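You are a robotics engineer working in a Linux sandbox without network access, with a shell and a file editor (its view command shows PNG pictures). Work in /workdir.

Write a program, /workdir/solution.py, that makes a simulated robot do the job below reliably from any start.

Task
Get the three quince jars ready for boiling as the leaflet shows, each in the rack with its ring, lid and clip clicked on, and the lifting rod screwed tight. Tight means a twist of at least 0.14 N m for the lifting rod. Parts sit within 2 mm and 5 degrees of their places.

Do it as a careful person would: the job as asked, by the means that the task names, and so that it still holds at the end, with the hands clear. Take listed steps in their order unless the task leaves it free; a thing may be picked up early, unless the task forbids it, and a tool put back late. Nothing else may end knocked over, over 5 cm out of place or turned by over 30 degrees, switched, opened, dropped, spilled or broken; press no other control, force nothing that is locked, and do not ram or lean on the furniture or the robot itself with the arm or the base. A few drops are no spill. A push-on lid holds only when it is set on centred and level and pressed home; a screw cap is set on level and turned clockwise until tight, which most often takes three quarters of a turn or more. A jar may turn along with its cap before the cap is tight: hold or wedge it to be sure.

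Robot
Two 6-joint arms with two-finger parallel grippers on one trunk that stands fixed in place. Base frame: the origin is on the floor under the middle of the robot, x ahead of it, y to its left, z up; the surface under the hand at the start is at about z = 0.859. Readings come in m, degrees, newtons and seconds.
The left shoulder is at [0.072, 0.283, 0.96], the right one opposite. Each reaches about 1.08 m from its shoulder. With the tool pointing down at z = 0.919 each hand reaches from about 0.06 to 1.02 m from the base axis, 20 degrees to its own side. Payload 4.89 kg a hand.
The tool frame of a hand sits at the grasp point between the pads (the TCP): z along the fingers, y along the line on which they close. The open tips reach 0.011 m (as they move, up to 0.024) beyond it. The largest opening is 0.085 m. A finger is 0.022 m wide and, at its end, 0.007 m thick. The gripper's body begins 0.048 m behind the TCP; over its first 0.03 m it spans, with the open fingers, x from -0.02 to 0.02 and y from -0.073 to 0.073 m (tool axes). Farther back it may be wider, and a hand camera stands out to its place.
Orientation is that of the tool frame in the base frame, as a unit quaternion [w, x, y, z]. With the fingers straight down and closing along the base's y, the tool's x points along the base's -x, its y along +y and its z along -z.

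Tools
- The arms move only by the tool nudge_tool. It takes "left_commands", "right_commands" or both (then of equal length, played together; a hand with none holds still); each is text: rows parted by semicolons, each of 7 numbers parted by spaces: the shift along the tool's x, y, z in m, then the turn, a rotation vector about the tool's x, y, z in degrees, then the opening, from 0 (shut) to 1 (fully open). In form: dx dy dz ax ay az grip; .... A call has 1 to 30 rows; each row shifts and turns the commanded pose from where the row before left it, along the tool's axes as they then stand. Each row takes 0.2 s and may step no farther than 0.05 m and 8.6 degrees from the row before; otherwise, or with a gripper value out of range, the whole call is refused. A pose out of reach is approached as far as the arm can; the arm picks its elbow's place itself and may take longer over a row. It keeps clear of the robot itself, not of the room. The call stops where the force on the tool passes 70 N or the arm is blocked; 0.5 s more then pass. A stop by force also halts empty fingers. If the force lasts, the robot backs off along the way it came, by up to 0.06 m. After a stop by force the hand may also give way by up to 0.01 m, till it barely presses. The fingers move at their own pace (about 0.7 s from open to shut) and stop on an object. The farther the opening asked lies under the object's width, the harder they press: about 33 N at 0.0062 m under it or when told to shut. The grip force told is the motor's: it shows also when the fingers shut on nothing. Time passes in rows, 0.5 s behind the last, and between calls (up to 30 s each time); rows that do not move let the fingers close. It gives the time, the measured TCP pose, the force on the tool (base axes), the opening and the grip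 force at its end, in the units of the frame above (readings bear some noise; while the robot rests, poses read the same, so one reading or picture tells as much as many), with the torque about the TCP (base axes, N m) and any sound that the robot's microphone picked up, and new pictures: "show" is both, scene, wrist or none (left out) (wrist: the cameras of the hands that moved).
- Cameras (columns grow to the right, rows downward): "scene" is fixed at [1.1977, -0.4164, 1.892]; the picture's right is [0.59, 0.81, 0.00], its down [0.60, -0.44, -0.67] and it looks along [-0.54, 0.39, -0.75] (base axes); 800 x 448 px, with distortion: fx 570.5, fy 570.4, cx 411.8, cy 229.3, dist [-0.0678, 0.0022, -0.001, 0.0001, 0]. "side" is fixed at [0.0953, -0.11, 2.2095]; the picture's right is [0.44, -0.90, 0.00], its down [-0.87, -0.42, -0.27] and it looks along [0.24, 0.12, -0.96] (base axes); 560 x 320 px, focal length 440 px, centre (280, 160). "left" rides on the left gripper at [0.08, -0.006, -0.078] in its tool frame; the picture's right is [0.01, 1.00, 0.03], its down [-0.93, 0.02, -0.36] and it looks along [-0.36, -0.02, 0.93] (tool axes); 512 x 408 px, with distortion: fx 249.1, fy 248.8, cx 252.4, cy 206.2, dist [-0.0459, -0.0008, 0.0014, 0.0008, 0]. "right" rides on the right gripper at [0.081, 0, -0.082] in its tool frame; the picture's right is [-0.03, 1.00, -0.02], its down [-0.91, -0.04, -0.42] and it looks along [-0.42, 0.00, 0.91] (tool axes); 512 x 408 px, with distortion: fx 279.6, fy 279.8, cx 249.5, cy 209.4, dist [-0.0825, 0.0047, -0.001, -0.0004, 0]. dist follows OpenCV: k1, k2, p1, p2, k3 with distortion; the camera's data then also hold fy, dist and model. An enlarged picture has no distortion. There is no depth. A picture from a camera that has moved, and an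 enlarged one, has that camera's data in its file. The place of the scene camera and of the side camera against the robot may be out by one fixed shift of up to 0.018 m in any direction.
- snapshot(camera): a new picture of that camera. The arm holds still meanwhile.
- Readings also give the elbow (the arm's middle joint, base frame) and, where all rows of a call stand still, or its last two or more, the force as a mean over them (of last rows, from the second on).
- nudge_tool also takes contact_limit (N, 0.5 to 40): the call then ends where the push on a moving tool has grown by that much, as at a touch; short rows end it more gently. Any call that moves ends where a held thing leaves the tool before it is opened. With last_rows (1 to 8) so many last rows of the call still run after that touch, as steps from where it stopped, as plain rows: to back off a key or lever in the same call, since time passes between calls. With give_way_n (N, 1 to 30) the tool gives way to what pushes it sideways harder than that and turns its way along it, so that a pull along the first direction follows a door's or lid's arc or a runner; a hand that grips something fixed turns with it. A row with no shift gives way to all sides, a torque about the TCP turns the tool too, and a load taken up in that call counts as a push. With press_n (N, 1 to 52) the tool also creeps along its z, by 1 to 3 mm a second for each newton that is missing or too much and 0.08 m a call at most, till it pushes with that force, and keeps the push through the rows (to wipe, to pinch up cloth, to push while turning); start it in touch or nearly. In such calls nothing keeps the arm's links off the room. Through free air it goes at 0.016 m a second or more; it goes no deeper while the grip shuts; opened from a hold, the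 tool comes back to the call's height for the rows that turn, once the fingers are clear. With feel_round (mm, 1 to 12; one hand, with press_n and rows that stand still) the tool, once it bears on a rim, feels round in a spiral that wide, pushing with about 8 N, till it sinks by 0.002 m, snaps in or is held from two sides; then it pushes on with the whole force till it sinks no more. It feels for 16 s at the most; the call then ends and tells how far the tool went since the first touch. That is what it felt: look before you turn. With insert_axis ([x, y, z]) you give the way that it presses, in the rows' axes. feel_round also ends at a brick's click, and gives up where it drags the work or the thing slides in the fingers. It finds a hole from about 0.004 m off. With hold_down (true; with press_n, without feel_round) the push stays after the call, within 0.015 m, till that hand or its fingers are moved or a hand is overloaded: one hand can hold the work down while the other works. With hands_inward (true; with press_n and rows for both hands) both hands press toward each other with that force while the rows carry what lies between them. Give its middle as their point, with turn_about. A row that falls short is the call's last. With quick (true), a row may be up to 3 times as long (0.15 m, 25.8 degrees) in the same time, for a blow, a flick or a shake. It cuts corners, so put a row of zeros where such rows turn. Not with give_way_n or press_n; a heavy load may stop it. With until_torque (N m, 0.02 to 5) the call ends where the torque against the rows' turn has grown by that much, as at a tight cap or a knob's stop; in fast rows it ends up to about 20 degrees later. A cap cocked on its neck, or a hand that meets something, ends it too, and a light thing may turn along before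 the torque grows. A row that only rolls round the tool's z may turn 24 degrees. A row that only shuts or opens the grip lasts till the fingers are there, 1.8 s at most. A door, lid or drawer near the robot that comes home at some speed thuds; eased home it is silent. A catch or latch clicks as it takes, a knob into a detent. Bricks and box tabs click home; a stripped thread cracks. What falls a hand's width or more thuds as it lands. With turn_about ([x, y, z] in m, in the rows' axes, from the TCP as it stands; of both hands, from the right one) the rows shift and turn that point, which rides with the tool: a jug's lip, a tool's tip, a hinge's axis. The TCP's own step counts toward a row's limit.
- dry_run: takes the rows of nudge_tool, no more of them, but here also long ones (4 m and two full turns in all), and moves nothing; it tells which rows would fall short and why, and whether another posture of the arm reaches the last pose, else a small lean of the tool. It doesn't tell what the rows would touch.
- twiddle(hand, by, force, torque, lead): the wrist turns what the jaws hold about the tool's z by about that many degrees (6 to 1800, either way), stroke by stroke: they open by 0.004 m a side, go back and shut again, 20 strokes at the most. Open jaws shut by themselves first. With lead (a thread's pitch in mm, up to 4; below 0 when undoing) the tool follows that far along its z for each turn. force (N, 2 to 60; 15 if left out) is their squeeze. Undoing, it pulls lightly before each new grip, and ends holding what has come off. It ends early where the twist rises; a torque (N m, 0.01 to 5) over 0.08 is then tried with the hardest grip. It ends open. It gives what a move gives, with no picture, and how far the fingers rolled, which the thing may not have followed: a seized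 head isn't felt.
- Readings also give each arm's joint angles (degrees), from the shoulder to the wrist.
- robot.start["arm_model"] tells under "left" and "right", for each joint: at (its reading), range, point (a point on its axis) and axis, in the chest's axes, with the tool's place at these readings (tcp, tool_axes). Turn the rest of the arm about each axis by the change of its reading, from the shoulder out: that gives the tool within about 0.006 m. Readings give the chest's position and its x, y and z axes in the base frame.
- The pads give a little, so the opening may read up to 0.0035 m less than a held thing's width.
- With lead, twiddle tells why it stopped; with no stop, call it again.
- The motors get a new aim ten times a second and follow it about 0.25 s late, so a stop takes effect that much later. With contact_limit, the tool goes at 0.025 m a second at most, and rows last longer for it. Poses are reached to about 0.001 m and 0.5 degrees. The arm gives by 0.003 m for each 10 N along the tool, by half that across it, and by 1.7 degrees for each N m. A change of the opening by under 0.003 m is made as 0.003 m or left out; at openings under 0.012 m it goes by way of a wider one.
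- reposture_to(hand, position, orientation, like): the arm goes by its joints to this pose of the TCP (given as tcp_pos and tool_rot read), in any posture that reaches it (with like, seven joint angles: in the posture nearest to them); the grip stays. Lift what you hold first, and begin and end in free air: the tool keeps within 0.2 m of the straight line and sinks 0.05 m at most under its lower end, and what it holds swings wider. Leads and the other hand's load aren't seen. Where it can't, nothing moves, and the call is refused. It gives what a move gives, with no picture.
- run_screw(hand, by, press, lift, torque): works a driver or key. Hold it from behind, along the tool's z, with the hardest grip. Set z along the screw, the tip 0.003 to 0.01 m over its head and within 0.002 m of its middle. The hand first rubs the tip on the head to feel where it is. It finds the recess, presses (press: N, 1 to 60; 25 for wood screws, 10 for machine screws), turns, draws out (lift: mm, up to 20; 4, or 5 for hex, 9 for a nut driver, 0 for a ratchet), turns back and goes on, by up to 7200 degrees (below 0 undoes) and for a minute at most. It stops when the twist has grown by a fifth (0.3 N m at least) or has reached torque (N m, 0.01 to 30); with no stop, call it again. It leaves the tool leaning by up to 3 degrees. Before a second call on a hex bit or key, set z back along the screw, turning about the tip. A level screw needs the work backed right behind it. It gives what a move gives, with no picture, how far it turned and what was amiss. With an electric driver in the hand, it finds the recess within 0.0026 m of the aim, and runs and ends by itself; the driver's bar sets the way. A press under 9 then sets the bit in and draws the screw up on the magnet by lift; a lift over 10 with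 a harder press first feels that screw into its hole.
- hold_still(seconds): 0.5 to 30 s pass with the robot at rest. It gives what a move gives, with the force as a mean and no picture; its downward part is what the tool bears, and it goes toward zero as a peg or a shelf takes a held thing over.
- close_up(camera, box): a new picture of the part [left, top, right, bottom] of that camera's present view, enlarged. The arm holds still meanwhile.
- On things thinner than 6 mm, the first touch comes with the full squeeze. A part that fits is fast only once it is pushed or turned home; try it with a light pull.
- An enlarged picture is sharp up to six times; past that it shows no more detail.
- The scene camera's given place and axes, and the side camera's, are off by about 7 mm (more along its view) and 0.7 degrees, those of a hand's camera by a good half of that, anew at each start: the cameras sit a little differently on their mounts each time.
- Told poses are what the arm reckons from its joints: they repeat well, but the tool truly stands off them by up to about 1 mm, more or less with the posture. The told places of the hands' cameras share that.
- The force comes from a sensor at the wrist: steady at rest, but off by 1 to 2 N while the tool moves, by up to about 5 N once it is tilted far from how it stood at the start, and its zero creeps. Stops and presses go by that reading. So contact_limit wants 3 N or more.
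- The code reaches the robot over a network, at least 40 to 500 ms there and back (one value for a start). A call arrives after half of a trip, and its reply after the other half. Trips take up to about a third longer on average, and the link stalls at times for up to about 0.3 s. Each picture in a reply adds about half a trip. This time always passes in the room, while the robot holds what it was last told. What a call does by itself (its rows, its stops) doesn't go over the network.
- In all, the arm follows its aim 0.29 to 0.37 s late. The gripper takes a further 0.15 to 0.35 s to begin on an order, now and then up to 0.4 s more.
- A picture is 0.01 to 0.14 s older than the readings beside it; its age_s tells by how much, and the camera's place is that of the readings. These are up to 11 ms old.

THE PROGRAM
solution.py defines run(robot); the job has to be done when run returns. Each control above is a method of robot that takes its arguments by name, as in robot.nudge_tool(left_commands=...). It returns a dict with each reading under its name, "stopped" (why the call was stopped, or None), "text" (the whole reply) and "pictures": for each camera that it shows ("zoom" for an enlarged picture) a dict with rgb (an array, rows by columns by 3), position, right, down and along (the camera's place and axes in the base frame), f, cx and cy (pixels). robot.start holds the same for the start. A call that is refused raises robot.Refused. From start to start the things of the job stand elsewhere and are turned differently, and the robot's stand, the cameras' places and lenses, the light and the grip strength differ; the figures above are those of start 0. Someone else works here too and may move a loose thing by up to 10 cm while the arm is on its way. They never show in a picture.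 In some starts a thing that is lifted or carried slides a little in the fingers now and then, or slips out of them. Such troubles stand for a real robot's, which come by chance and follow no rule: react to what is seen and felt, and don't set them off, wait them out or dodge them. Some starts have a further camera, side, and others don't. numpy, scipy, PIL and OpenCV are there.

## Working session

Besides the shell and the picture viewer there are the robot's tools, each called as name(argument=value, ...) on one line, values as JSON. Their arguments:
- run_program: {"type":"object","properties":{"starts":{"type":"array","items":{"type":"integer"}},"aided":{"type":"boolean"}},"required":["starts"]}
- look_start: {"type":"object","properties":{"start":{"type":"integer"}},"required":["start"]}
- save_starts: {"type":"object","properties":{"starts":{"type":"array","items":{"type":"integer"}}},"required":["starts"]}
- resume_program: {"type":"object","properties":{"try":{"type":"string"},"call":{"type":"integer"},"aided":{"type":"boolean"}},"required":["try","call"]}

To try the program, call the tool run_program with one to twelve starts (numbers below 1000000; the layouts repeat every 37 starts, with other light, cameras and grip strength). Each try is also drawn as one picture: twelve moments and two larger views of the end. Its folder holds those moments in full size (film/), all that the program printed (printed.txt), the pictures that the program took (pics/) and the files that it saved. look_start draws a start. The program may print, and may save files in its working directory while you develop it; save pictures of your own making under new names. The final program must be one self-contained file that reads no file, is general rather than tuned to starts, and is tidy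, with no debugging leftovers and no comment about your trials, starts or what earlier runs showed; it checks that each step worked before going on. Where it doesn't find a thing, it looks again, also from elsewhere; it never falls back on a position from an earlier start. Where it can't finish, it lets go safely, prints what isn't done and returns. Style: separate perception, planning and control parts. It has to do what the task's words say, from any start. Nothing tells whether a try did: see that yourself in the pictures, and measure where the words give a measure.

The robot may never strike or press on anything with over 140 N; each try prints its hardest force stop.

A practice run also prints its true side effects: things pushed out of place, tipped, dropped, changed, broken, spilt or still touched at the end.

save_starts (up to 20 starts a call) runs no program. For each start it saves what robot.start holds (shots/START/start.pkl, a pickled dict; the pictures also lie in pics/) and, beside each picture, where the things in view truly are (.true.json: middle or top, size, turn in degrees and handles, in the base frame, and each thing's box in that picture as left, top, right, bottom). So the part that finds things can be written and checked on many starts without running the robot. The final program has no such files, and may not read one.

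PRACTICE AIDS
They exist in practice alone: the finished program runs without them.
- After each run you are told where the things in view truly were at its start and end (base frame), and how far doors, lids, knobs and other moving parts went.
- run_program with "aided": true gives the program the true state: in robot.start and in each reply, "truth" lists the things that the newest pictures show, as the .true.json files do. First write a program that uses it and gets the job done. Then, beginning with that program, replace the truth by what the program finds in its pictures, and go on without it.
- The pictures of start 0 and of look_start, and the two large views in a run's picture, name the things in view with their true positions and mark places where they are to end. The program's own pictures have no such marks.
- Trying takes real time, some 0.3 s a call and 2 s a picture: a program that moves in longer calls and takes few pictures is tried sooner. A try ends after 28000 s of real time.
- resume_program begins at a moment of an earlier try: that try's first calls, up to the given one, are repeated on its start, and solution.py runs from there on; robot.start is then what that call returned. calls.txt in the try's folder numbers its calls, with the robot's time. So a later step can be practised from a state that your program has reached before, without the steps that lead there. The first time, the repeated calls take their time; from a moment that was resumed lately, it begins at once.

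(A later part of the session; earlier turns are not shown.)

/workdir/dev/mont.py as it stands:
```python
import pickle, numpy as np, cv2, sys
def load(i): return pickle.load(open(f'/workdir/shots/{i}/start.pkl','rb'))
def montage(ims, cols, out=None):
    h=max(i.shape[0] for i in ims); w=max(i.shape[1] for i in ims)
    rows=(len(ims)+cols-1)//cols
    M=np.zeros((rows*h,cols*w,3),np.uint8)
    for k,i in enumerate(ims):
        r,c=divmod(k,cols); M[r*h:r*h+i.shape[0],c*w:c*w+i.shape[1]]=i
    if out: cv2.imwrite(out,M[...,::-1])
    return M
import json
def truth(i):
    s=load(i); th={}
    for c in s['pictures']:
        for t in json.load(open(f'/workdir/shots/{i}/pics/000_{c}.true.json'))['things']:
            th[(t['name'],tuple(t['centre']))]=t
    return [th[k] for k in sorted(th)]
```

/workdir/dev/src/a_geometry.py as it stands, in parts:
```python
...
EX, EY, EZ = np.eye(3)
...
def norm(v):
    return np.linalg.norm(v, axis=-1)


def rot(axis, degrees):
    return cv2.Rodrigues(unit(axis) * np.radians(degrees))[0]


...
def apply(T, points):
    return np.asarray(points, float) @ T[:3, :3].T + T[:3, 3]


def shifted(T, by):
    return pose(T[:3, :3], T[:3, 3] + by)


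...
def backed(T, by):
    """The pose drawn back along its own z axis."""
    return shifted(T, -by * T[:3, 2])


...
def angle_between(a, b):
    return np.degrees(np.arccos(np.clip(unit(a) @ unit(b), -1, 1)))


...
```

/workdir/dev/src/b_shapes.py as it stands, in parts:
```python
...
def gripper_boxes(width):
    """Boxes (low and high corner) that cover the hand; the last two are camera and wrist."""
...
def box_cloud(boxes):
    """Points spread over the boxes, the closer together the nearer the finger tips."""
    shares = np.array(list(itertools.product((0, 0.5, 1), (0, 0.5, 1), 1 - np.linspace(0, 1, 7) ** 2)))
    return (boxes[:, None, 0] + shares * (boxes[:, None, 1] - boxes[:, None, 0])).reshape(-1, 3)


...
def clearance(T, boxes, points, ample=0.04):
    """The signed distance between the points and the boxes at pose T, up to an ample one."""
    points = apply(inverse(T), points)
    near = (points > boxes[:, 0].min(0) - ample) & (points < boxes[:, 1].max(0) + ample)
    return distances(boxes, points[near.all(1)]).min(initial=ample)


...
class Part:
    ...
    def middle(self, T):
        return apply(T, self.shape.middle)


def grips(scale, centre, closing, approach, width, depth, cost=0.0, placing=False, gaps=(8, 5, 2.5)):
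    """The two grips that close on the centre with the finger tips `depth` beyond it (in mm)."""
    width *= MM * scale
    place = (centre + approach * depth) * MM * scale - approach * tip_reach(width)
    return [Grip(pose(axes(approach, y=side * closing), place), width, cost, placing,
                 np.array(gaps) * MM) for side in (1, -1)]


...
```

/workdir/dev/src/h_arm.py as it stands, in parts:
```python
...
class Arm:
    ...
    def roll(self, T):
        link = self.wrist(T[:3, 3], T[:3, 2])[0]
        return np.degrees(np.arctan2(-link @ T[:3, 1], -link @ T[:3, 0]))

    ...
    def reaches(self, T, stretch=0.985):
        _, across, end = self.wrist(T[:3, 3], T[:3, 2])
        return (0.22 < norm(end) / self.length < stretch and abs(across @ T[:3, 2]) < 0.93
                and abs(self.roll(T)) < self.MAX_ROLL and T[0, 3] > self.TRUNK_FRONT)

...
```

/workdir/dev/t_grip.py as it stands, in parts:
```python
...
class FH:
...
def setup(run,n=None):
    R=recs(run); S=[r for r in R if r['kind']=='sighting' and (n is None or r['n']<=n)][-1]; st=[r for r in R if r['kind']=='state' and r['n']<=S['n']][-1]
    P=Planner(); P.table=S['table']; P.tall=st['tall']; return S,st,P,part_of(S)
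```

```bash
cd /workdir && cat dev/src/n_job.py; cat dev/build.sh
```

```text
# ======================================================================================
# Control: the job
# ======================================================================================

STUD = 3
THREAD_PITCH = 1.25 * MM
SNUG = 0.1
TIGHT = 0.26


class Job:
    """The steps of the leaflet. Seats 0 to 2 are the rack's collars; the rod goes on the STUD."""

    TRIES = 12
    DETOUR = 5

    def __init__(self, robot):
        self.link, self.planner = Link(robot), Planner()
        left, right = self.hands = [Hand(self.link, self.planner, name) for name in ("left", "right")]
        left.other, right.other = right, left
        self.lookout = Lookout(self.hands, self.planner)
        self.to_do = [kind for kind in (jar, ring, lid, clip) for _ in SEATS] + [rod]
        self.seats = []
        self.cleared = []
        self.felt = []
        self.misfits = 0
        self.unchecked = None

    def work(self):
        self.attempt(self.lookout.scan_room)
        for hand in self.hands:
            self.attempt(self.lookout.calibrate, hand)
        rack = self.lookout.rack
        parts = {kind: kind(rack.scale) for kind in set(self.to_do)}
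        reaches = [norm(apply(rack.T, SEATS) - hand.arm.base) for hand in self.hands]
        self.seats = list(np.argsort(-np.max(reaches, 0)))
        seats = itertools.cycle(self.seats)
        while self.to_do:
            kind = self.to_do[0]
            self.felt, self.misfits = [], 0
            self.attempt(self.install, parts[kind], STUD if kind is rod else next(seats))
            del self.to_do[0]

    def attempt(self, step, *arguments):
        """Does a step, and after a setback gets clear and tries it again."""
        setback = None
        for _ in range(self.TRIES):
            try:
                for hand in self.hands:
                    hand.withdraw()
                if isinstance(setback, RackMoved):
                    free = min(self.hands, key=lambda hand: bool(hand.load))
                    self.lookout.rack = self.lookout.search_rack(free)
                return step(*arguments)
            except Missing:
                raise
            except Setback as latest:
                setback = latest
                print(f"Trying again: {setback}.")
            if isinstance(setback, Astray):
                self.lookout.follow_up(setback.part, setback.place, first=not isinstance(setback, Awkward))
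            if self.holder:
                self.holder.load.setbacks += 1
        raise Setback("too many tries have failed")

    @property
    def holder(self):
        return next((hand for hand in self.hands if hand.load), None)

    def finish(self):
        """Puts down what is still held and takes the hands away."""
        for hand in sorted(self.hands, key=lambda hand: hand.load is not None):
            try:
                if hand.load:
                    self.put_down(hand)
                hand.withdraw()
                hand.park()
            except (Setback, self.link.robot.Refused) as setback:
                print(f"While clearing away: {setback}.")

    def install(self, part, seat):
        if self.holder and self.holder.load.setbacks > 1:
            raise Astray(part, self.put_down(self.holder), "needs a new grip")
        if not self.unchecked:
            hand = self.pass_on(self.holder or self.pick(self.lookout.locate(part), seat), seat)
            source, place = hand.load.source, self.line_up(hand, seat)
            {"clip": self.click_on, "rod": self.screw_on}.get(part.name, self.set_on)(hand, place)
            if norm((part.middle(source) - self.lookout.rack.centre)[:2]) > 0.15:
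                self.cleared.append((part, source))
            self.unchecked = hand, inverse(self.lookout.rack.T) @ place
            hand.withdraw()
        self.check_seated(part, seat)

    def pick(self, sighting, seat):
        """Lifts the part that is to go on this seat; returns the hand that holds it."""
        def later_cost(grip):
            load = Load(part, grip, inverse(grip.T), grip.width, T)
            return min(self.plan_placing(hand, load, seat)[0], self.DETOUR) if grip.placing else 1

        hand, part, T = sighting.hand, sighting.part, sighting.T
        self.lookout.follow_up(part, part.middle(T), first=False)
        grip, goal, opening = self.planner.grip(hand, part, T, sighting.obstacles, self.felt, later_cost)
        hand.travel(self.planner.raised(hand, backed(goal, 0.04), -goal[:3, 2]), opening)
        if not hand.feel(backed(goal, 0.04)):
            T = self.lookout.confirm(sighting)
        self.take(hand, part, T, grip, T @ inverse(sighting.T) @ goal, T)
        self.lookout.strike_off(part, part.middle(T))
        self.lookout.vacated.append(part.middle(T))
        hand.withdraw()
        return hand

    def take(self, hand, part, T, grip, goal, source):
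        """Goes in along the fingers and shuts them. A thin part is taken with the tips down on
        what it lies on."""
        opening = hand.opening
        thin = np.ptp(part.shape.cloud[:, 2]) < 6 * MM
        touched = hand.feel(backed(goal, 0.012))
        if not touched:
            hand.settle(backed(goal, 0.012))
            left = apply(inverse(hand.tool), goal[:3, 3])[2]
            touched = (hand.feel(backed(hand.aim, -left - 5 * MM), 0.6 * MM, 3) if thin
                       else hand.feel(backed(hand.aim, -left), 2 * MM))
        tips = box_cloud(gripper_boxes(opening)[:2])
        tips = apply(hand.tool, tips[tips[:, 2] > tips[:, 2].max() - MM])
        reached = apply(inverse(hand.tool), goal[:3, 3])[2] < 5 * MM
        if reached:
            if touched and not thin:
                hand.move(backed(hand.aim, tip_reach(grip.width) - tip_reach(opening) + MM))
            width = hand.grip(0)
            if 0.95 * grip.width - MM < width < grip.width + 3 * MM:
                hand.load = Load(part, grip, inverse(hand.tool) @ T, width, source)
                return
            hand.grip(opening)
        if not reached or touched and not thin:
            self.felt.append(tips)
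        hand.move(backed(hand.aim, 0.04), step=0.01)
        raise Awkward(part, part.middle(T), "was missed" if reached else "could not be reached")

    def pass_on(self, hand, seat):
        """Gets the load into a grip in which it can be fitted, in a hand that reaches the seat;
        returns that hand."""
        if hand.load.part.name == "ring" and not hand.load.grip.placing:
            raise Awkward(hand.load.part, self.put_down(hand), "has to be taken by its tab")
        fitter = hand if hand.load.grip.placing else hand.other
        own, other = (self.plan_placing(one, hand.load, seat)[0] for one in (fitter, fitter.other))
        if other + self.DETOUR < own:
            fitter = fitter.other
        while hand is not fitter or not hand.load.grip.placing:
            if not hand.load.grip.placing:
                hand = self.hand_over(hand, placing=seat != STUD or hand.other is fitter)
            elif seat == STUD:
                hand = self.hand_over(hand, placing=False)
            else:
                hand = self.relay(hand, seat)
        return hand

    def relay(self, giver, seat):
        """Passes the load to the other hand by way of the nearest seat, which is filled last."""
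        part = giver.load.part
        place = self.line_up(giver, self.seats[-1])
        self.set_on(giver, place)
        self.lookout.follow_up(part, part.middle(place))
        giver.withdraw()
        sighting = self.lookout.inspect(giver.other, part, part.middle(place))
        if sighting is None:
            raise Astray(part, part.middle(place), "has not stayed where it was set down")
        return self.pick(sighting, seat)

    def hand_over(self, giver, placing):
        """Passes the load to the other hand, which is returned."""
        taker, load = giver.other, giver.load
        for _ in range(3):
            taker.park()
            meeting, grip = self.planner.handover(giver, placing, self.lookout.rack)
            giver.travel(meeting)
            if self.lookout.measure_offered(giver, grip) < 6 * MM:
                break
        T = giver.tool @ load.T
        goal = T @ grip.T
        taker.move(backed(goal, 0.05), opening=grip.width + 2 * grip.gaps[0])
        taker.grip(taker.opening)
        self.take(taker, load.part, T, grip, goal, load.source)
        giver.release()
        giver.move(backed(giver.aim, 0.08), step=0.015)
        return taker

    def put_down(self, hand):
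        """Sets the load down where there is room in reach, if possible just as an earlier such
        part or else this one has lain; returns that place."""
        load, part, planner = hand.load, hand.load.part, self.planner
        sources = [(part, load.source), (part, self.seat_pose(part, self.seats[-1]))]
        sources = sorted([*self.cleared, sources[0]], key=lambda entry: entry[0] is not part) + sources[1:]
        goals = []
        for other, T in sources:
            if other is part:
                goals.append(T @ inverse(load.T))
            goals.append(pose(DOWN, other.middle(T) - part.middle(pose(DOWN) @ load.T)))
        hand.other.park()
        for goal in goals:
            above = planner.raised(hand, goal)
            if (goal[2, 2] < -0.6 and hand.arm.reaches(goal) and hand.arm.reaches(above)
                    and planner.room(hand, goal) > 0):
                hand.travel(above)
                hand.feel(shifted(above, -EZ * (planner.TRAVEL_HEIGHT + 2 * MM)))
                hand.release()
                hand.withdraw()
                return part.middle(goal @ load.T)
        raise NoWay(f"there is no place to put the {part.name} down")

    def seat_pose(self, part, seat):
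        """Where the part belongs: on the stud, in a collar, or on the jar that stands there."""
        rack = self.lookout.rack
        place = np.zeros(3) if seat == STUD else SEATS[seat] * rack.scale
        place = next((T[:3, 3] for _, other, T in self.lookout.fitted if other == seat), place)
        return rack.T @ pose(p=[*place[:2], part.seat])

    def plan_placing(self, hand, load, seat):
        place = self.seat_pose(load.part, seat)
        return self.planner.placing(hand, load, place, self.lookout.fitted_cloud(seat))

    def line_up(self, hand, seat):
        """Brings the load close over its seat, by sight; returns the pose that it is to end in."""
        load, part, lookout = hand.load, hand.load.part, self.lookout

        def goal():
            return self.seat_pose(part, seat) @ turn @ inverse(load.T)

        def measure():
            before = goal()
            lookout.measure_load(hand, lookout.watch(hand, part, hand.tool @ load.T, seat))
            return apart(before @ load.T, goal() @ load.T, part.shape.cloud)

        for _ in range(3):
            hand.other.park()
            turn = self.plan_placing(hand, load, seat)[1]
            if turn is None:
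                raise Setback(f"there is no room to fit the {part.name}")
            hand.travel(self.planner.raised(hand, goal()))
            if measure() < 0.01:
                break
        for _ in range(4):
            entry = shifted(goal(), EZ * (part.entry + 4 * MM))
            hand.move(shifted(entry, EZ * max(hand.aim[2, 3] - entry[2, 3], 0)))
            if hand.feel(entry):
                raise Setback(f"something is in the way of the {part.name}")
            if measure() < 3.5 * MM:
                entry = shifted(goal(), EZ * (part.entry + 2 * MM))
                hand.move(entry)
                hand.settle(entry)
                return goal() @ load.T
        raise Setback(f"the {part.name} does not keep still in the fingers")

    def lower(self, hand, place, beyond, step=1.5 * MM):
        """Goes straight down till it touches; returns how high the load has stayed over its place."""
        def height():
            return (hand.tool @ load.T)[2, 3] - place[2, 3]

        load = hand.load
        hand.move(shifted(hand.aim, -EZ * (height() + beyond)), step=step, contact_limit=4)
        return height()

    def set_on(self, hand, place):
        part = hand.load.part
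        if self.lower(hand, place, (0.5 if part.name == "ring" else 3) * MM) > 3 * MM:
            raise Setback(f"the {part.name} does not go down on its seat")
        hand.release()

    def click_on(self, hand, place):
        """Presses the clip home as it is held, and failing that with the tips of the shut fingers."""
        part, self.link.clicked = hand.load.part, False
        if self.lower(hand, place, 2 * MM) > 6 * MM:
            raise Setback("the clip does not go down over the lid")
        hand.press_till_click()
        hand.release()
        if not self.link.clicked:
            hand.move(backed(hand.aim, 0.025))
            hand.grip(0)
            hand.feel(backed(hand.aim, -0.025), MM)
            if not hand.press_till_click():
                raise Astray(part, part.middle(place), "does not click on")

    def screw_on(self, hand, place):
        """Starts the thread with the rod still held, tries it with a light pull, takes a new grip
        right over the stud and turns till the twist rises."""
        load, stud = hand.load, place[:3, 3]
        height = self.lower(hand, place, -2 * MM, MM)
        if not 3 * MM < height < 12 * MM:
            raise Setback("the rod does not come to stand on the stud")
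        hand.move(*(shifted(turned(hand.aim, rot(-EZ, turn), stud), -EZ * THREAD_PITCH * turn / 360)
                    for turn in np.arange(0, hand.arm.roll(hand.aim) + 165, 8)))
        if not hand.feel(shifted(hand.aim, EZ * 5 * MM), 0.5 * MM, 3):
            raise Setback("the rod's thread has not caught")
        hand.release()
        hand.move(pose(axes(-EZ, x=hand.aim[:3, 0]), stud + EZ * (load.grip.T[2, 3] + height)))
        hand.settle(hand.aim)
        for _ in range(6):
            if hand.twiddle(by=1080, lead=THREAD_PITCH / MM, torque=SNUG) and hand.tighten(TIGHT):
                return
        raise Astray(load.part, load.part.middle(place), "does not get tight")

    def check_seated(self, part, seat):
        """Looks whether the part that was let go has stayed in its place, more closely if that
        is in doubt, and notes it as fitted. Clips and the rod have shown it by click and twist."""
        lookout, (hand, place) = self.lookout, self.unchecked
        filled = tuple({other for _, other, _ in lookout.fitted})
        if part.name not in ("clip", "rod"):
            lookout.rack.filled = tuple({*filled, seat})
            hand.grip(FULL_OPENING)
            views = lookout.watch(hand, part, lookout.rack.T @ place, seat)
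            T, slew = lookout.rack.T @ place, 4.5 * (1 + self.misfits)
            if seated(part, T, views, slew):
                place = inverse(lookout.rack.T) @ fit_outline(part.shape, T, views, 2 * MM, np.eye(6)[:2])
            else:
                sighting = lookout.inspect(hand, part, part.middle(T))
                if not (sighting and in_place(part, sighting.T, T, slew)):
                    self.unchecked, lookout.rack.filled = None, filled
                    self.misfits += 1
                    raise Astray(part, part.middle(T), "does not sit right")
        self.unchecked = None
        lookout.fitted.append((part, seat, place))


def run(robot):
    cv2.setNumThreads(1)
    job = Job(robot)
    try:
        job.work()
    except (Setback, robot.Refused) as setback:
        print(f"Giving up: {setback}.")
    finally:
        job.finish()
    if job.to_do:
        print("Not fitted:", ", ".join(kind.__name__ for kind in job.to_do))
    else:
        print("All three jars are closed in the rack, and the lifting rod is tight.")
#!/bin/bash
# build.sh [exp file]: without argument builds the final program
cd /workdir
if [ -z "$1" ]; then cat dev/src/*.py > solution.py; else cat dev/src/*.py dev/rec.py "$@" > solution.py; fi
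python3 -c "import ast;ast.parse(open('/workdir/solution.py').read())"
```

```bash
cd /workdir && cat dev/src/c_view.py dev/src/e_fit.py
```

```text
# ======================================================================================
# Perception: pictures, and the points in space that several of them agree on
# ======================================================================================

FAINT_EDGE = 0.035


class View:
    """A picture without distortion. `fix` corrects the camera pose that the robot tells, and
    `blockers` are the poses and boxes of the hands."""

    def __init__(self, picture, fix=np.eye(4), blockers=()):
        self.rgb = np.ascontiguousarray(picture["rgb"])
        frame = np.column_stack([picture["right"], picture["down"], picture["along"]])
        self.told = pose(Rotation.from_matrix(frame).as_matrix(), picture["position"])
        self.T = self.told @ fix
        self.f = np.array([picture["f"], picture.get("fy", picture["f"])], float)
        self.centre = np.array([picture["cx"], picture["cy"]], float) - 0.5
        self.size = np.array(self.rgb.shape[1::-1])
        self.blockers = blockers

    @property
    def eye(self):
        return self.T[:3, 3]

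    def project(self, points, T=None):
        q = apply(inverse(self.T if T is None else T), points)
        return q[..., :2] / np.maximum(q[..., 2:], 1e-4) * self.f + self.centre

    def rays(self, pixels):
        """The steps from the eye through the pixels, each to a depth of one."""
        return ((pixels - self.centre) / self.f) @ self.T[:3, :2].T + self.T[:3, 2]

    def on_plane(self, pixels, z):
        rays = self.rays(pixels)
        return self.eye + rays * ((z - self.eye[2]) / np.minimum(rays[..., 2], -1e-3))[..., None]

    def inside(self, pixels, margin=1):
        return ((pixels >= margin) & (pixels <= self.size - 1 - margin)).all(-1)

    def pixel_size(self, point):
        """The length that one pixel covers at this point."""
        return max((point - self.eye) @ self.T[:3, 2], 0.02) / self.f[0]

    def warp(self, image, origin, column_step, row_step, size):
        """The image as it shows on a flat grid in space."""
        K = np.array([[self.f[0], 0, self.centre[0]], [0, self.f[1], self.centre[1]], [0, 0, 1]])
        H = K @ self.T[:3, :3].T @ np.column_stack([column_step, row_step, origin - self.eye])
        return cv2.warpPerspective(image, H, tuple(int(n) for n in size),
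                                   flags=cv2.INTER_LINEAR | cv2.WARP_INVERSE_MAP)

    @cached_property
    def free(self):
        """Mask of the pixels that show no hand."""
        u, v = np.meshgrid(*(np.linspace(0, n - 1, 64) for n in self.size))
        free = ~hidden(self.eye, self.blockers, self.eye + self.rays(np.c_[u.ravel(), v.ravel()]))
        free = cv2.erode(free.reshape(u.shape).astype(np.uint8), np.ones((2, 2)))
        return cv2.resize(free, tuple(self.size), interpolation=cv2.INTER_NEAREST)

    def levels(self, blur):
        """Logarithmic brightness, in which contrast does not depend on the light."""
        return np.log(cv2.GaussianBlur(self.rgb.astype(np.float32), (0, 0), blur) + 20)

    @cached_property
    def edges(self):
        return edge_field(self.rgb, 0.8)


def hidden(eye, blockers, points, margin=1.5 * MM):
    """Which of the points lie behind the blockers, which are pairs of a pose and boxes."""
    behind = np.zeros(len(points), bool)
    for T, boxes in blockers:
        origin = apply(inverse(T), eye)
        sight = apply(inverse(T), points) - origin + 1e-9
        for low, high in boxes:
            a, b = (low - margin - origin) / sight, (high + margin - origin) / sight
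            enter, leave = np.minimum(a, b).max(1), np.maximum(a, b).min(1)
            behind |= (enter < leave) & (enter < 1) & (leave > 0)
    return behind


def edge_field(rgb, blur):
    """Squared colour contrast at each pixel, as a vector at twice the angle of its normal."""
    smooth = cv2.GaussianBlur(rgb.astype(np.float32), (0, 0), blur)
    faint = (cv2.blur(smooth, (15, 15)) + 20) * (32 * FAINT_EDGE)
    gx, gy = cv2.Scharr(smooth, -1, 1, 0) / faint, cv2.Scharr(smooth, -1, 0, 1) / faint
    return cv2.merge([cv2.transform(v, np.ones((1, 3))) for v in (gx * gx - gy * gy, 2 * gx * gy)])


def sample(image, pixels):
    """The image at a two-dimensional array of places."""
    return cv2.remap(image, pixels.astype(np.float32), None, cv2.INTER_LINEAR)


def stereo_points(view, others, near, far):
    """The edges in a view, placed in space where two neighbouring views agree on their depth."""
    def texture(v):
        return (v.levels(1.2) - v.levels(5.0)) * v.free[..., None]

    def window(a, b):
        return cv2.blur(cv2.transform(a * b, np.ones((1, 3))), (5, 5))

    own = np.ascontiguousarray(texture(view)[::2, ::2])
    shades = np.clip((view.levels(1.2)[::2, ::2] - 3) * 95, 0, 255).astype(np.uint8)
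    edge = (cv2.Canny(shades, 14, 26) > 0) & (cv2.erode(view.free, np.ones((9, 9)))[::2, ::2] > 0)
    baseline = max(norm(v.eye - view.eye) for v in others)
    nearness = np.arange(-0.05, 1 / near, 1.5 / (view.f[0] * baseline))
    corner, right, below = view.rays(np.array([[0, 0], [2, 0], [0, 2]]))
    match = np.ones((len(nearness), edge.sum()), np.float32)
    own_energy = window(own, own)[edge]
    for other in others:
        theirs = texture(other)
        for i, k in enumerate(nearness):
            seen = other.warp(theirs, view.eye + corner / k, (right - corner) / k,
                              (below - corner) / k, edge.shape[::-1])
            energy = window(seen, seen)[edge]
            scale = 0.5 * np.sqrt(np.abs(own_energy * energy)) + 0.25 * (own_energy + energy)
            match[i] = np.minimum(match[i], window(own, seen)[edge] / (scale + 5e-5))
    column = np.arange(match.shape[1])
    best = np.clip(match.argmax(0), 1, len(nearness) - 2)
    before, peak, after = (match[best + i, column] for i in (-1, 0, 1))
    rival = np.where(np.abs(np.arange(len(nearness))[:, None] - best) > 4, match, -1).max(0)
    sure = (peak > 0.7) & (1 - rival > 2.0 * (1 - peak)) & (peak >= np.maximum(before, after))
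    between = 0.5 * (after - before) / np.maximum(2 * peak - before - after, 1e-6)
    depth = 1 / np.interp(best + between, np.arange(len(nearness)), nearness)
    sure &= (depth > 0) & (depth < far)
    pixels = np.argwhere(edge)[:, ::-1] * 2
    company = np.c_[pixels / 2, (best + between) * 2][sure]
    crowded = cKDTree(company).query_ball_point(company, 6, return_length=True) >= 7
    return (view.eye + view.rays(pixels) * depth[:, None])[sure][crowded]


# ======================================================================================
# Perception: finding the parts and fitting their outlines to the edges in the pictures
# ======================================================================================

def seen_outline(shape, T, view):
    """The edge points of a part that this view can show, and the directions across them."""
    points, tangents = shape.outline(apply(inverse(T), view.eye))
    points = apply(T, points)
    across = np.cross(unit(points - view.eye), tangents @ T[:3, :3].T)
    shows = (norm(across) > 0.25) & view.inside(view.project(points), 3)
    if shows.any() and not sample(view.free, view.project(points[shows])[None]).all():
        shows &= ~hidden(view.eye, view.blockers, points)
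    return points[shows], unit(across[shows])


def edge_offsets(view, points, across, reach):
    """For each point, how far off the likeliest edge lies, and how distinct that is (0 to 1)."""
    pixel = view.pixel_size(points.mean(0))
    reach = np.hypot(reach, pixel)
    steps = np.arange(-int(2 * reach / pixel) - 2, int(2 * reach / pixel) + 3)
    pixels = view.project(points)
    normal = view.project(points + across * pixel) - pixels
    field = sample(view.edges, pixels[:, None] + normal[:, None] * steps[:, None])
    double = 2 * np.arctan2(normal[:, 1:], normal[:, :1])
    strength = np.sqrt(np.maximum(2 * (field[..., 0] * np.cos(double) + field[..., 1] * np.sin(double))
                                  - norm(field), 0))
    before, here, after = strength[:, :-2], strength[:, 1:-1], strength[:, 2:]
    offsets = (steps[1:-1] + 0.5 * (after - before) / np.maximum(2 * here - before - after, 1e-6)) * pixel
    peaks = here * (here >= before) * (here > after)
    best = np.arange(len(points)), (peaks / (peaks + 1.5) * np.exp(-0.5 * (offsets / reach) ** 2)).argmax(1)
    return offsets[best] * (peaks[best] > 0), peaks[best] ** 2 / (peaks[best] ** 2 + 1)


def agreement(shape, T, views):
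    """The share of a part's outline that lies on edges in the views."""
    total, count = 0.0, 15.0
    for view in views:
        points, across = seen_outline(shape, T, view)
        if len(points):
            offsets, distinct = edge_offsets(view, points, across, 0.4 * MM)
            slack = np.hypot(0.6 * MM, 1.1 * view.pixel_size(T[:3, 3]))
            total, count = total + distinct @ np.exp(-(offsets / slack) ** 4), count + len(points)
    return total / count


def fit_outline(shape, T, views, reach=3 * MM, freedom=np.eye(6)):
    """Moves a part until its outline lies on the edges within reach. The rows of `freedom`
    are the shifts and turns (base axes, about its middle) that it may make."""
    basis = freedom * [1, 1, 1, 30, 30, 30]
    for reach in np.geomspace(reach, 0.4 * MM, 4 + int(1.5 * reach / MM)):
        middle = apply(T, shape.middle)
        equations = []
        for view in views:
            points, across = seen_outline(shape, T, view)
            if len(points):
                slack = np.hypot(0.6 * reach, 0.5 * view.pixel_size(middle))
                offsets, distinct = edge_offsets(view, points, across, reach)
                effect = np.c_[across, np.cross(points - middle, across)] @ basis.T
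                equations.append(np.c_[effect / slack, offsets / slack, distinct])
        if not equations:
            break
        equations = np.vstack(equations)
        effect, offsets, distinct = equations[:, :-2], equations[:, -2], equations[:, -1]
        change = np.zeros(len(basis))
        for _ in range(4):
            weighted = effect.T * distinct / (1 + (offsets - effect @ change) ** 2)
            change = np.linalg.solve(weighted @ effect + np.eye(len(basis)) / (2 * reach) ** 2,
                                     weighted @ offsets)
        change = change @ basis
        if shape.round:
            change[3:] -= T[:3, 2] * (T[:3, 2] @ change[3:])
        T = shifted(small_pose(change) @ shifted(T, -middle), middle)
    return T


def unspun(shape, T, model):
    """The pose, for a round part spun about its axis to be as like the model as it can."""
    return pose(axes(T[:3, 2], x=model[:3, 0]), T[:3, 3]) if shape.round else T


def best_fit(shape, T, views, reach=3 * MM):
    """Fits a part from several starts around T; returns the best (agreement, pose)."""
    def fitted(start, reach):
        result = unspun(shape, fit_outline(shape, start, views, reach), T)
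        return agreement(shape, result, views), result

    best = max(fitted(T, reach), fitted(T, MM), key=lambda fit: fit[0])
    tilt = np.degrees(4.5 * MM / norm(shape.cloud - shape.middle).max())
    for _ in range(3):
        middle = apply(best[1], shape.middle)
        sight = axes(views[0].eye - middle)
        starts = [shifted(best[1], unit(view.eye - middle) * side * by * MM)
                  for view, by in ((views[0], 4), (views[-1], 6)) for side in (1, -1)]
        starts += [turned(best[1], rot(sight @ way, tilt), middle) for way in (EX, EY, -EX, -EY)]
        rival = max((fitted(start, 1.2 * MM) for start in starts), key=lambda fit: fit[0])
        if rival[0] < best[0] + 0.005:
            break
        best = rival
    return best


def fit_held(shape, T, tool, views):
    """Fits a part that may have slid or swung between the pads; returns (agreement, pose)."""
    def best_of(*changes):
        fits = []
        for x, z, swing, twist in changes:
            R = rot(tool[:3, 1], swing) @ rot(tool[:3, 2], twist)
            start = shifted(turned(T, R, apply(tool, EZ * 15 * MM)), tool[:3, :3] @ [x, 0, z] * MM)
            fitted = unspun(shape, fit_outline(shape, start, views), T)
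            fits.append((agreement(shape, fitted, views) - 3 * apart(T, fitted, shape.cloud), fitted))
        return best_fit(shape, max(fits, key=lambda fit: fit[0])[1], views)

    near = best_of(*itertools.product((0, -7, 7), (0, -6, 6, 12, 18), (0, -8, 8, -17, 17, -28, 28), [0]),
                   *itertools.product([0], (0, 6), (0, -12, 12), (-8, 8)))
    if all(agreement(shape, near[1], [view]) > 0.3 for view in views):
        return near
    swings = [side * swing for swing in range(40, 91, 10) for side in (1, -1)]
    far = best_of(*itertools.product((0, -7, 7, -14, 14), (-6, 0, 6, 12), swings, [0]))
    return far if far[0] > near[0] + 0.1 else near


def colour_match(part, T, views, swatch=None):
    """How far the part's own colour stands out from its surroundings there, from 0 to 1."""
    def tint(view, points):
        return np.median(np.log(sample(view.rgb, view.project(points)[None])[0] + 20.0) @ part.tint)

    if part.tint is None:
        return 1.0
    inner = apply(T, part.swatch if swatch is None else swatch)
    outer = apply(T, part.swatch.mean(0)) + circle(0.042, n=24)
    contrasts = [tint(view, inner) - tint(view, outer) for view in views]
    return float(np.clip(np.median([0.0] + 2 * contrasts), 0, 1))


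def tab_shows(part, T, views):
    return part.tab is None or colour_match(part, T, views, part.tab) > 0.6


def turned_to_tab(part, T, views):
    """The pose, turned about the part's axis till the tab lies where its colour shows."""
    if tab_shows(part, T, views):
        return T
    poses = [T @ pose(rot(EZ, turn)) for turn in range(0, 360, 4)]
    matches = [colour_match(part, P, views, part.tab) for P in poses]
    return poses[ndimage.gaussian_filter1d(matches, 2, mode="wrap").argmax()]


def in_place(part, T, place, slew):
    """Whether the part lies level in this place, turned from it by `slew` at the most."""
    offset = part.middle(T) - part.middle(place)
    return (norm(offset[:2]) < 2.5 * MM and abs(offset[2]) < 2 * MM and angle_between(T[:3, 2], EZ) < 5
            and (part.shape.round or angle_between(T[:3, 0], place[:3, 0]) < slew))


def seated(part, place, views, slew):
    """Whether the views show such a part in this place."""
    score, T = best_fit(part.shape, place, views)
    return (score > 0.45 and in_place(part, T, place, slew)
            and any(colour_match(part, T, [view]) > 0.5 for view in views))


class EdgeVolume:
    """For each cell of the space over the table and each of eight directions, how well the
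    views agree that a level edge runs there."""

    CELL = 3 * MM
    LAYERS = 56
    RIM = 28

    def __init__(self, views, low, high, table):
        self.views = views
        self.origin = np.array([*low, table]) - self.CELL * np.array([self.RIM, self.RIM, 0])
        size = 2 * (np.ceil((np.array(high) - low) / self.CELL).astype(int) + 2 * self.RIM)
        grain = self.CELL / 2
        plans = [self.plan_of(view, table, grain) for view in views]
        self.cells = np.zeros((8, self.LAYERS, size[1] // 2, size[0] // 2), np.uint8)
        for layer in range(self.LAYERS):
            total = np.zeros((size[1], size[0], 3), np.float32)
            for view, plan in zip(views, plans):
                shrink = 1 - layer * self.CELL / (view.eye[2] - table)
                corner = (view.eye - self.origin)[:2] / grain - shrink * (len(plan) // 2)
                a = np.clip(corner, 0, size - 1).astype(int)
                b = np.clip(corner + shrink * len(plan), a + 1, size).astype(int)
                total[a[1]:b[1], a[0]:b[0]] += cv2.warpAffine(
                    plan, np.c_[np.eye(2) * shrink, corner - a], tuple(b - a))
            x, y, count = cv2.split(total)
            x, y = x / (count + 0.5), y / (count + 0.5)
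            for k, (c, s, _) in enumerate(direction(np.arange(8) * 45.0)):
                level = np.clip(8 * (c * x + s * y), 0, 6).astype(np.uint8)
                self.cells[k, layer] = cv2.dilate(level, np.ones((3, 3)))[::2, ::2]

    @staticmethod
    def plan_of(view, table, grain):
        """The view's edges laid flat on the table around the point under the camera."""
        half = int(1.1 * (view.eye[2] - table) / grain)
        grid = (np.array([*(view.eye[:2] - half * grain), table]), EX * grain, EY * grain, [2 * half] * 2)
        blur = 0.4 * grain / view.pixel_size(view.on_plane(view.size / 2, table))
        field = edge_field(view.warp(cv2.GaussianBlur(view.rgb, (0, 0), blur), *grid), 0.5)
        valid = cv2.erode(view.warp(view.free, *grid), np.ones((5, 5))).astype(np.float32)
        return np.dstack([field * (valid / (norm(field) + 2))[..., None], valid])

    def matches(self, shape, R, highest):
        """The best places, as (score, pose), for a part turned by R whose lowest point lies
        at most so high over the table."""
        points, tangents = shape.outline(shape.middle + np.array([-0.05, 0.01, 0.3]) @ R)
        points, tangents = (points - shape.middle) @ R.T, tangents @ R.T
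        turns = np.round((heading(tangents.T) + 90) / 22.5).astype(int) % 8
        level = np.abs(tangents[:, 2]) < 0.75
        weights = np.cumsum(level / np.sqrt(np.bincount(turns, level)[turns] + 4))
        chosen = np.searchsorted(weights, (np.arange(42) + 0.5) / 42 * weights[-1])
        rise = -EZ * ((shape.cloud - shape.middle) @ R[2]).min()
        steps = np.round((points[chosen] + rise) / self.CELL).astype(int) + [self.RIM, self.RIM, 0]
        nz = min(int(highest / self.CELL) + 1, self.LAYERS - steps[:, 2].max())
        ny, nx = np.array(self.cells.shape[2:]) - 2 * self.RIM
        total = np.zeros((nz, ny, nx), np.uint8)
        for (x, y, z), k in zip(steps, turns[chosen]):
            total += self.cells[k, z:z + nz, y:y + ny, x:x + nx]
        best, found = total.max(0), []
        around = cv2.dilate(best, cv2.circle(np.zeros((11, 11), np.uint8), (5, 5), 5, 1))
        best = cv2.subtract(best, around // 2)
        for _ in range(8):
            _, score, _, (x, y) = cv2.minMaxLoc(best)
            place = self.origin + self.CELL * np.array([x + self.RIM, y + self.RIM, total[:, y, x].argmax()])
            found.append((score / 252, pose(R, place + rise - R @ shape.middle)))
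            cv2.circle(best, (x, y), 8, 0, -1)
        return found

    def find(self, part, count, taken, highest=0.1):
        """So many likely poses of such parts, as (quality, pose) and the best first, leaving out
        the `taken` places. Several may belong to the same part."""
        shape, tried, found = part.shape, [], []
        matches = [match for R in part.rests for match in self.matches(shape, R, highest)]
        for score, T in sorted(matches, key=lambda match: -match[0]):
            middle = part.middle(T)
            if len(tried) == count:
                break
            if (sum(norm(middle - other) < 0.025 for other in tried) < 6
                    and all(norm(middle - other) > 0.012 for other in taken)):
                tried.append(middle)
                views = [view for view in self.views if view.inside(view.project(middle), 20)
                         and sample(view.free, view.project(middle)[None, None]).all()]
                views = sorted(views, key=lambda view: norm(view.eye - middle))[:6]
                T = fit_outline(shape, T, views)
                quality = (score + agreement(shape, T, views)) * (0.5 + 0.5 * colour_match(part, T, views))
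                if all(norm(part.middle(T) - other) > 0.012 for other in taken):
                    found.append((quality, T))
        return sorted(found, key=lambda entry: -entry[0])


def surroundings(views, part, T, table, scale):
    """Points of what stands around a part, and of the board's face, from three views of it."""
    view, board = views[1], table + BOARD_HEIGHT * scale
    middle = apply(T, part.shape.middle)
    own = cKDTree(view.project(apply(T, part.shape.cloud)))

    def foreign(points, margin):
        return points[own.query(view.project(points))[0] * view.pixel_size(middle) > margin]

    points = foreign(stereo_points(view, views[::2], 0.11, 0.45), 5 * MM)
    points = points[(points[:, 2] > board + 4 * MM) & (norm(points - middle) < 0.2)]
    points = points[cKDTree(points).query_ball_point(points, 6 * MM, return_length=True) > 4]
    x, y = np.mgrid[-27:28, -27:28].reshape(2, -1) * 3 * MM
    face = foreign(np.c_[x + middle[0], y + middle[1], np.full(len(x), board)], 3 * MM)
    blue = [sample(v.levels(1.0), v.project(face)[None])[0] @ [-1, 0, 1] > -0.05 for v in views]
    return np.vstack([points, face[np.all(blue, 0)]])
```

```bash
cd /workdir && cat dev/t_grip.py; echo ------; cat dev/dbg.py; echo -----; cat dev/util.py; echo ----; cat dev/lg.sh; ls runs | tail -12
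```

```text
import sys; sys.path.insert(0,'/workdir/dev')
from util import *
class FH:
    def __init__(s,name,n=0):
        st=load(n); s.name=name; s.arm=Arm(st['arm_model'][name],np.array(st['chest position'])); s.side=1 if name=='left' else -1; s.load=None; s.width=.085
    boxes=Hand.boxes
def setup(run,n=None):
    R=recs(run); S=[r for r in R if r['kind']=='sighting' and (n is None or r['n']<=n)][-1]; st=[r for r in R if r['kind']=='state' and r['n']<=S['n']][-1]
    P=Planner(); P.table=S['table']; P.tall=st['tall']; return S,st,P,part_of(S)
------


NAMES={'jar':'bottling jar','lid':'glass lid','ring':'rubber ring','rod':'lifting rod','clip':'spring clip'}
RECS=[]
def slim(v): return {k:x for k,x in v.__dict__.items() if k not in('rgb','free','edges')}
def note(kind,views=(),**kw):
    RECS.append(dict(kind=kind,n=LOG.n,views=[slim(v) for v in views],scale=JOB.lookout.rack and JOB.lookout.rack.scale,table=JOB.planner.table,**kw))
    pickle.dump(RECS,open('recs.pkl','wb'))
def true_of(part,T):
    L=[t for tt in getattr(LOG,'truths',[])[::-1] for t in tt if t['name']==NAMES[part.name]]
    return min(L,key=lambda t:norm(np.array(t['centre'])-part.middle(T))) if L else None
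def vs(part,T):
    t=true_of(part,T); s=f'at {np.round(part.middle(T),3).tolist()} tilt {angle_between(T[:3,2],EZ):.0f} yaw {heading(T[:3,0]):.0f}'
    return s+(f' ERR {np.round((part.middle(T)-t["centre"])/MM,1).tolist()} true tilt {t["tilt"]} yaw {t["yaw"]:.0f}' if t else '')
def hook(cls,name):
    def deco(f):
        old=cls[name] if isinstance(cls,dict) else getattr(cls,name)
        new=lambda *a,**k:f(old,*a,**k)
        cls.__setitem__(name,new) if isinstance(cls,dict) else setattr(cls,name,new)
    return deco
@hook(Hand,'look')
def _(old,s,*a):
    v=old(s,*a); v.n=LOG.n; v.k=LOG.pics; LOG.pics+=1; return v
@hook(Setback,'__init__')
def _(old,s,*a): old(s,*a); dbg('!! SETBACK',*a)
@hook(Job,'__init__')
def _(old,s,r):
    global JOB; JOB=s; old(s,r)
@hook(Job,'install')
def _(old,s,part,seat):
    dbg('==',part.name,int(seat),f'call {LOG.n} cpu {time.process_time():.0f}'); L=s.lookout
    note('state',rack=(L.rack.T,L.rack.scale,L.rack.filled),fitted=[(p.name,k,T) for p,k,T in L.fitted],tall=s.planner.tall,fix=[h.fix for h in s.hands],aims=[(h.aim,h.opening) for h in s.hands],leads={p.name:list(v) for p,v in L.leads.items()},todo=len(s.to_do),seats=s.seats,loaded=any(h.load for h in s.hands))
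    return old(s,part,seat)
@hook(Lookout,'inspect')
def _(old,s,hand,part,place):
    dbg('== inspect',hand.name,part.name,place); r=old(s,hand,part,place)
    if r is None: dbg('== nothing there')
    else: note('sighting',r.views,part=part.name,T=r.T,obstacles=r.obstacles,true=true_of(part,r.T))
    return r
@hook(Lookout,'convincing')
def _(old,s,part,score,T,views):
    dbg('== seen',part.name,f'score {score:.2f}',[round(float(agreement(part.shape,T,[v])),2) for v in views],f'col {colour_match(part,T,views):.2f}',vs(part,T)); note('inspect',views,part=part.name,T=T,score=score,true=true_of(part,T)); return old(s,part,score,T,views)
@hook(Lookout,'confirm')
def _(old,s,g):
    T=old(s,g); dbg('== confirm',np.round((g.part.middle(T)-g.part.middle(g.T))/MM,1)); return T
@hook(Planner,'grip')
def _(old,s,hand,part,T,obs,*a):
    g,goal,op=old(s,hand,part,T,obs,*a); dbg('== grip',f'cost {g.cost:.1f} placing {g.placing} w {g.width/MM:.0f} open {op/MM:.0f} lean {angle_between(goal[:3,2],-EZ):.0f} roll {hand.arm.roll(goal):.0f} room {clearance(shifted(goal,EZ*.004),gripper_boxes(op),obs)/MM:.1f}'); return g,goal,op
@hook(Planner,'handover')
def _(old,s,giver,*a):
    T,g=old(s,giver,*a); dbg('== handover',T[:3,3],T[:3,2],g.placing); return T,g
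@hook(globals(),'fit_held')
def _(old,shape,T0,tool,views):
    score,T=old(shape,T0,tool,views); part=[h.load.part for h in JOB.hands if h.load][0]
    dbg('== held',f'score {score:.2f}',[round(float(agreement(shape,T,[v])),2) for v in views],'d',np.round((part.middle(T)-part.middle(T0))@tool[:3,:3]/MM,1),np.round(rotvec(T[:3,:3]@T0[:3,:3].T)@tool[:3,:3],1),vs(part,T)); note('held',views,part=part.name,T=T,T0=T0,tool=tool,score=score,true=true_of(part,T)); return score,T
@hook(globals(),'spot_rack')
def _(old,view,z,filled=()):
    r=old(view,z,filled); note('spot',[view],z=z,filled=filled,T=r and r.T,known=JOB.lookout.rack and JOB.lookout.rack.T)
    if r is None: dbg('-- no rack in',view.n)
    return r
@hook(globals(),'refit_rack')
def _(old,view,guess,known):
    r=old(view,guess,known); dbg('-- rack',view.n,r and np.round((r.centre-known.centre)/MM,1)); return r
@hook(Job,'lower')
def _(old,*a,**k):
    r=old(*a,**k); dbg('== lowered, high by',round(r/MM,1)); return r
@hook(globals(),'seated')
def _(old,part,place,views,slew):
    t=true_of(part,place); score,T=best_fit(part.shape,place,views); r=old(part,place,views,slew)
    dbg('== SEATED',part.name,bool(r),f'free {score:.2f}',np.round((part.middle(T)-part.middle(place))/MM,1),f'{angle_between(T[:3,2],EZ):.0f}/{angle_between(T[:3,0],place[:3,0]):.0f}deg col {colour_match(part,T,views):.2f}','| place',vs(part,place)); note('seated',views,part=part.name,T=T,place=place,true=t)
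    return r
@hook(Job,'plan_placing')
def _(old,s,hand,load,seat):
    c,t=old(s,hand,load,seat); s.holder and dbg('-- placing',hand.name,float(c),None if t is None else round(heading(t[:3,0]))); return c,t
@hook(Job,'relay')
def _(old,s,*a): dbg('== relay'); return old(s,*a)
@hook(globals(),'run')
def _(old,robot):
    import traceback
    try: old(Rec(robot))
    except Exception: dbg(traceback.format_exc()); print('CRASH',[l for l in traceback.format_exc().split('\n') if '^^' not in l][-4:])
@hook(Job,'work')
def _(old,s):
    if LOG.start.get('t',0)<1: return old(s)
    run_,call=min(json.load(open('/workdir/dev/resume.json')),key=lambda e:abs(e[2]-LOG.start['t']))[:2]; R=[r for r in pickle.load(open(f'/workdir/runs/{run_}/recs.pkl','rb')) if r['kind']=='state' and r['n']==call][0]
    L=s.lookout; L.rack=Rack(*R['rack']); s.planner.table=R['table']; s.planner.tall=R['tall']; parts={k.__name__:k(L.rack.scale) for k in set(s.to_do)}
    L.fitted=[(parts[n],k,T) for n,k,T in R['fitted']]
    for h,f,(a,o) in zip(s.hands,R['fix'],R['aims']): h.fix=f; h.aim=a; h.opening=o
    tr=LOG.snapshot(camera='scene')['truth']
    for n,p in parts.items(): L.leads[p]=R['leads'].get(n) or [np.array(t['centre']) for t in tr if t['name']==NAMES[n] and norm((t['centre']-L.rack.centre)[:2])>.09]
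    s.seats=R['seats']; seats=s.seats*4+[STUD]; del s.to_do[:-R['todo']]
    while s.to_do:
        s.felt=[]; s.misfits=0; s.attempt(s.install,parts[s.to_do[0].__name__],seats[-len(s.to_do)]); del s.to_do[0]
-----
import sys,time,pickle,glob,json; sys.path.insert(0,'/workdir'); sys.path.insert(0,'/workdir/dev')
from mont import *
for _f in sorted(glob.glob('/workdir/dev/src/*.py')): exec(compile(open(_f).read(),_f,'exec'))
np.set_printoptions(precision=3,suppress=True,linewidth=160)
def mk(d):
    v=View.__new__(View); v.__dict__.update(d)
    if v.rgb.ndim<3: v.rgb=cv2.imdecode(v.rgb,1)
    return v
def data(run):
    d=pickle.load(open(f'/workdir/runs/{run}/data.pkl','rb'))
    return {k:([mk(x) for x in v] if isinstance(v,list) and v and isinstance(v[0],dict) and 'rgb' in v[0] else v) for k,v in d.items()}
def rect(v,T,xr,yr,res=0.1,grid=5,s=1):
    gx=np.arange(xr[0],xr[1],res); gy=np.arange(yr[1],yr[0],-res); X,Y=np.meshgrid(gx,gy)
    uv=v.project(apply(T,np.stack([X,Y,0*X],-1)*MM*s)).astype(np.float32)
    im=cv2.remap(v.rgb,uv[...,0],uv[...,1],cv2.INTER_CUBIC)
    for x in np.arange(np.ceil(xr[0]/grid)*grid,xr[1],grid):
        c=int(round((x-xr[0])/res)); im[::4,c]=(255,255,0); cv2.putText(im,str(int(x)),(c,12),0,0.35,(255,0,0),1)
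    for y in np.arange(np.ceil(yr[0]/grid+.01)*grid,yr[1],grid):
        c=int(round((yr[1]-y)/res)); im[c,::4]=(255,255,0); cv2.putText(im,str(int(y)),(0,c),0,0.35,(255,0,0),1)
    return im
def pic(f):
    p=json.load(open(f[:-4]+'.json')); p['rgb']=cv2.imread(f)[...,::-1]; return p
def show(ims,cols,sc=1,flip=False,out='m'):
    montage([np.ascontiguousarray(cv2.resize(i[::-1,::-1] if flip else i,None,fx=sc,fy=sc,interpolation=cv2.INTER_AREA if sc<1 else cv2.INTER_CUBIC)) for i in ims],cols,f'/workdir/view/{out}.png')
RUNS=[r.split('/')[-1] for r in sorted(glob.glob('/workdir/runs/013_*'))]
def overlay(v,shape,T,rad=.05,size=256,col=(255,0,255),text=None,others=()):
    m=apply(T,shape.middle); c=v.project(m); h=rad/v.pixel_size(m); k=size/(2*h)
    A=np.array([[k,0,-k*(c[0]-h)],[0,k,-k*(c[1]-h)]]); im=cv2.warpAffine(v.rgb,A,(size,size),flags=cv2.INTER_CUBIC)
    for sh,TT,cl in ((shape,T,col),*others):
        if cl is None: continue
        p,_=seen_outline(sh,TT,v)
        for q in v.project(p)*k+A[:,2]:
            x,y=int(round(q[0])),int(round(q[1]))
            if 0<=x<size and 0<=y<size: im[y,x]=cl; im[y:y+(size>200)+1,x]=cl
    if text: cv2.putText(im,text,(2,12),0,.42,(0,0,0),3); cv2.putText(im,text,(2,12),0,.42,(255,255,0),1)
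    return im
def recs(run,*kinds):
    run=glob.glob(f'/workdir/runs/{run}')[0]; R=[r for r in pickle.load(open(run+'/recs.pkl','rb')) if not kinds or r['kind'] in kinds]
    for r in R: r['run']=run
    return R
import functools
@functools.cache
def zooms(run): return sorted(glob.glob(run+'/pics/*zoom.png'),key=lambda f:int(f.split('/')[-1].split('_')[0]))
def views_of(r):
    out=[]
    for d in r['views']:
        v=View.__new__(View); v.__dict__.update(d); v.rgb=np.ascontiguousarray(cv2.imread(zooms(r['run'])[d['k']])[...,::-1]); out.append(v)
    return out
def part_of(r): return globals()[r['part']](r['scale'])
def dots(v,P,col=(255,0,255),im=None):
    im=v.rgb.copy() if im is None else im
    for q in v.project(P): cv2.circle(im,(int(np.clip(q[0],-9,9999)),int(np.clip(q[1],-9,9999))),1,col,-1)
    return im
----
#!/bin/bash
# lg.sh run from_pattern nlines [all]
f=$(ls -d /workdir/runs/$1 | tail -1)/log.txt
if [ -z "$4" ]; then grep -v '^#\|^--' $f; else grep -v 'close_up' $f | sed 's/nudge_tool //;s/_commands//;s/\[[0-9]*s\] //;s/the commanded pose is now the measured one//;s/the force on the tool changed by as much as was asked/touch/' ; fi | sed -n "/$2/,\$p" | head -$3 | sed 's/ at \[[^]]*\]//;s/, /,/g' | cut -c1-${W:-170}
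026_start34
026_start35
026_start36
027_start1
027_start11
027_start18
027_start19
027_start30
027_start32
027_start41
027_start44
028_start32
```

```bash
cd /workdir && cat > dev/t_32.py <<'E'
import sys; sys.path.insert(0,'/workdir/dev')
from t_grip import *
S,st,P,part=setup('028_start32')
h=FH('left',32); T=S['T']; sc=S['scale']
print(part.middle(T), 'x',T[:3,0],'z',T[:3,2], P.table)
near=P.tall[norm((P.tall-part.middle(T))[:,:2])<.2]
rodp=near[norm(near[:,:2]-[.761,.15])<.06]; print(len(rodp),rodp.min(0),rodp.max(0))
print(np.round(np.sort(norm(rodp[:,:2]-[.761,.15]))*1000))
holds=[]
for side,depth,lean,x,z in itertools.product((EY,-EY),(4.5,2),(-30,-20,-10,0,10,20,30),(-28.6,28.6),(-19,)):
    for g in grips(sc,EX*x+EZ*z,EX,rot(EX,lean)@side,3.2,depth,0,gaps=(7,4.6)): holds.append((('leg',depth,lean,x),g))
for side,depth,lean in itertools.product((EY,-EY),(4.5,2),(-30,-20,-10,0,10,20,30)):
    for g in grips(sc,EZ*-11,EX,rot(EX,lean)@side,62.6,depth,0): holds.append((('across',depth,lean),g))
for k,g in holds:
    goal=T@g.T
    if angle_between(goal[:3,2],-EZ)>52: continue
    op=g.width+2*g.gaps[-1]; boxes=np.vstack([gripper_boxes(g.width)[:2],gripper_boxes(op)]); l=shifted(goal,EZ*.004)
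    c=clearance(goal,boxes,P.tall)
    if c>-.001: print(k,'reach',h.arm.reaches(goal),h.arm.reaches(backed(goal,.11)),h.arm.reaches(shifted(backed(goal,.04),EZ*.08)),'roll',round(h.arm.roll(goal)),'obs %.1f tall %.1f table %.1f'%(clearance(l,boxes,S['obstacles'],.02)*1e3,c*1e3,(apply(l,box_cloud(boxes))[:,2].min()-P.table)*1e3))
E
python3 dev/t_32.py
```

```text
[0.836 0.148 0.858] x [0.902 0.431 0.004] z [ 0.431 -0.902 -0.   ] 0.8530586046299218
60 [0.745 0.108 0.974] [0.801 0.174 1.008]
[ 0.  1.  4.  4.  4.  7.  7.  7.  8.  9. 10. 10. 11. 11. 11. 11. 13. 13. 13. 13. 14. 14. 14. 14. 15. 15. 16. 17. 18. 18. 19. 19. 20. 20. 20. 21. 21. 21. 21.
 22. 22. 23. 23. 23. 23. 24. 24. 25. 25. 27. 28. 29. 30. 31. 32. 34. 37. 40. 41. 43.]
('leg', 4.5, -30, 28.6) reach True True True roll -61 obs 9.8 tall 7.1 table -0.1
('leg', 4.5, -30, 28.6) reach True True True roll 119 obs 9.8 tall 7.1 table -0.1
('leg', 4.5, -20, 28.6) reach True True True roll -60 obs 10.0 tall 4.7 table 1.4
('leg', 4.5, -20, 28.6) reach True True True roll 120 obs 10.0 tall 4.7 table 1.4
('leg', 4.5, -10, 28.6) reach True True True roll -58 obs 10.2 tall 0.6 table 3.0
('leg', 4.5, -10, 28.6) reach True True True roll 122 obs 10.2 tall 0.6 table 3.0
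('leg', 4.5, 10, 28.6) reach True False False roll -53 obs 10.4 tall 5.2 table 3.0
('leg', 4.5, 20, 28.6) reach False False False roll -50 obs 8.7 tall 8.8 table 1.4
('leg', 2, -30, 28.6) reach True True True roll -61 obs 9.8 tall 7.1 table 2.0
('leg', 2, -30, 28.6) reach True True True roll 119 obs 9.8 tall 7.1 table 2.0
('leg', 2, -20, 28.6) reach True True True roll -60 obs 10.0 tall 4.7 table 3.6
('leg', 2, -20, 28.6) reach True True True roll 120 obs 10.0 tall 4.7 table 3.6
('leg', 2, -10, 28.6) reach True True True roll -59 obs 10.2 tall 0.6 table 5.4
('leg', 2, -10, 28.6) reach True True True roll 121 obs 10.2 tall 0.6 table 5.4
('leg', 2, 10, 28.6) reach True False False roll -53 obs 10.6 tall 5.2 table 5.4
('leg', 2, 20, 28.6) reach False False False roll -49 obs 9.9 tall 9.5 table 3.6
('across', 4.5, 20) reach True False False roll -48 obs 1.2 tall 7.8 table 1.3
('across', 2, 20) reach True False False roll -48 obs 3.3 tall 7.8 table 3.5
```

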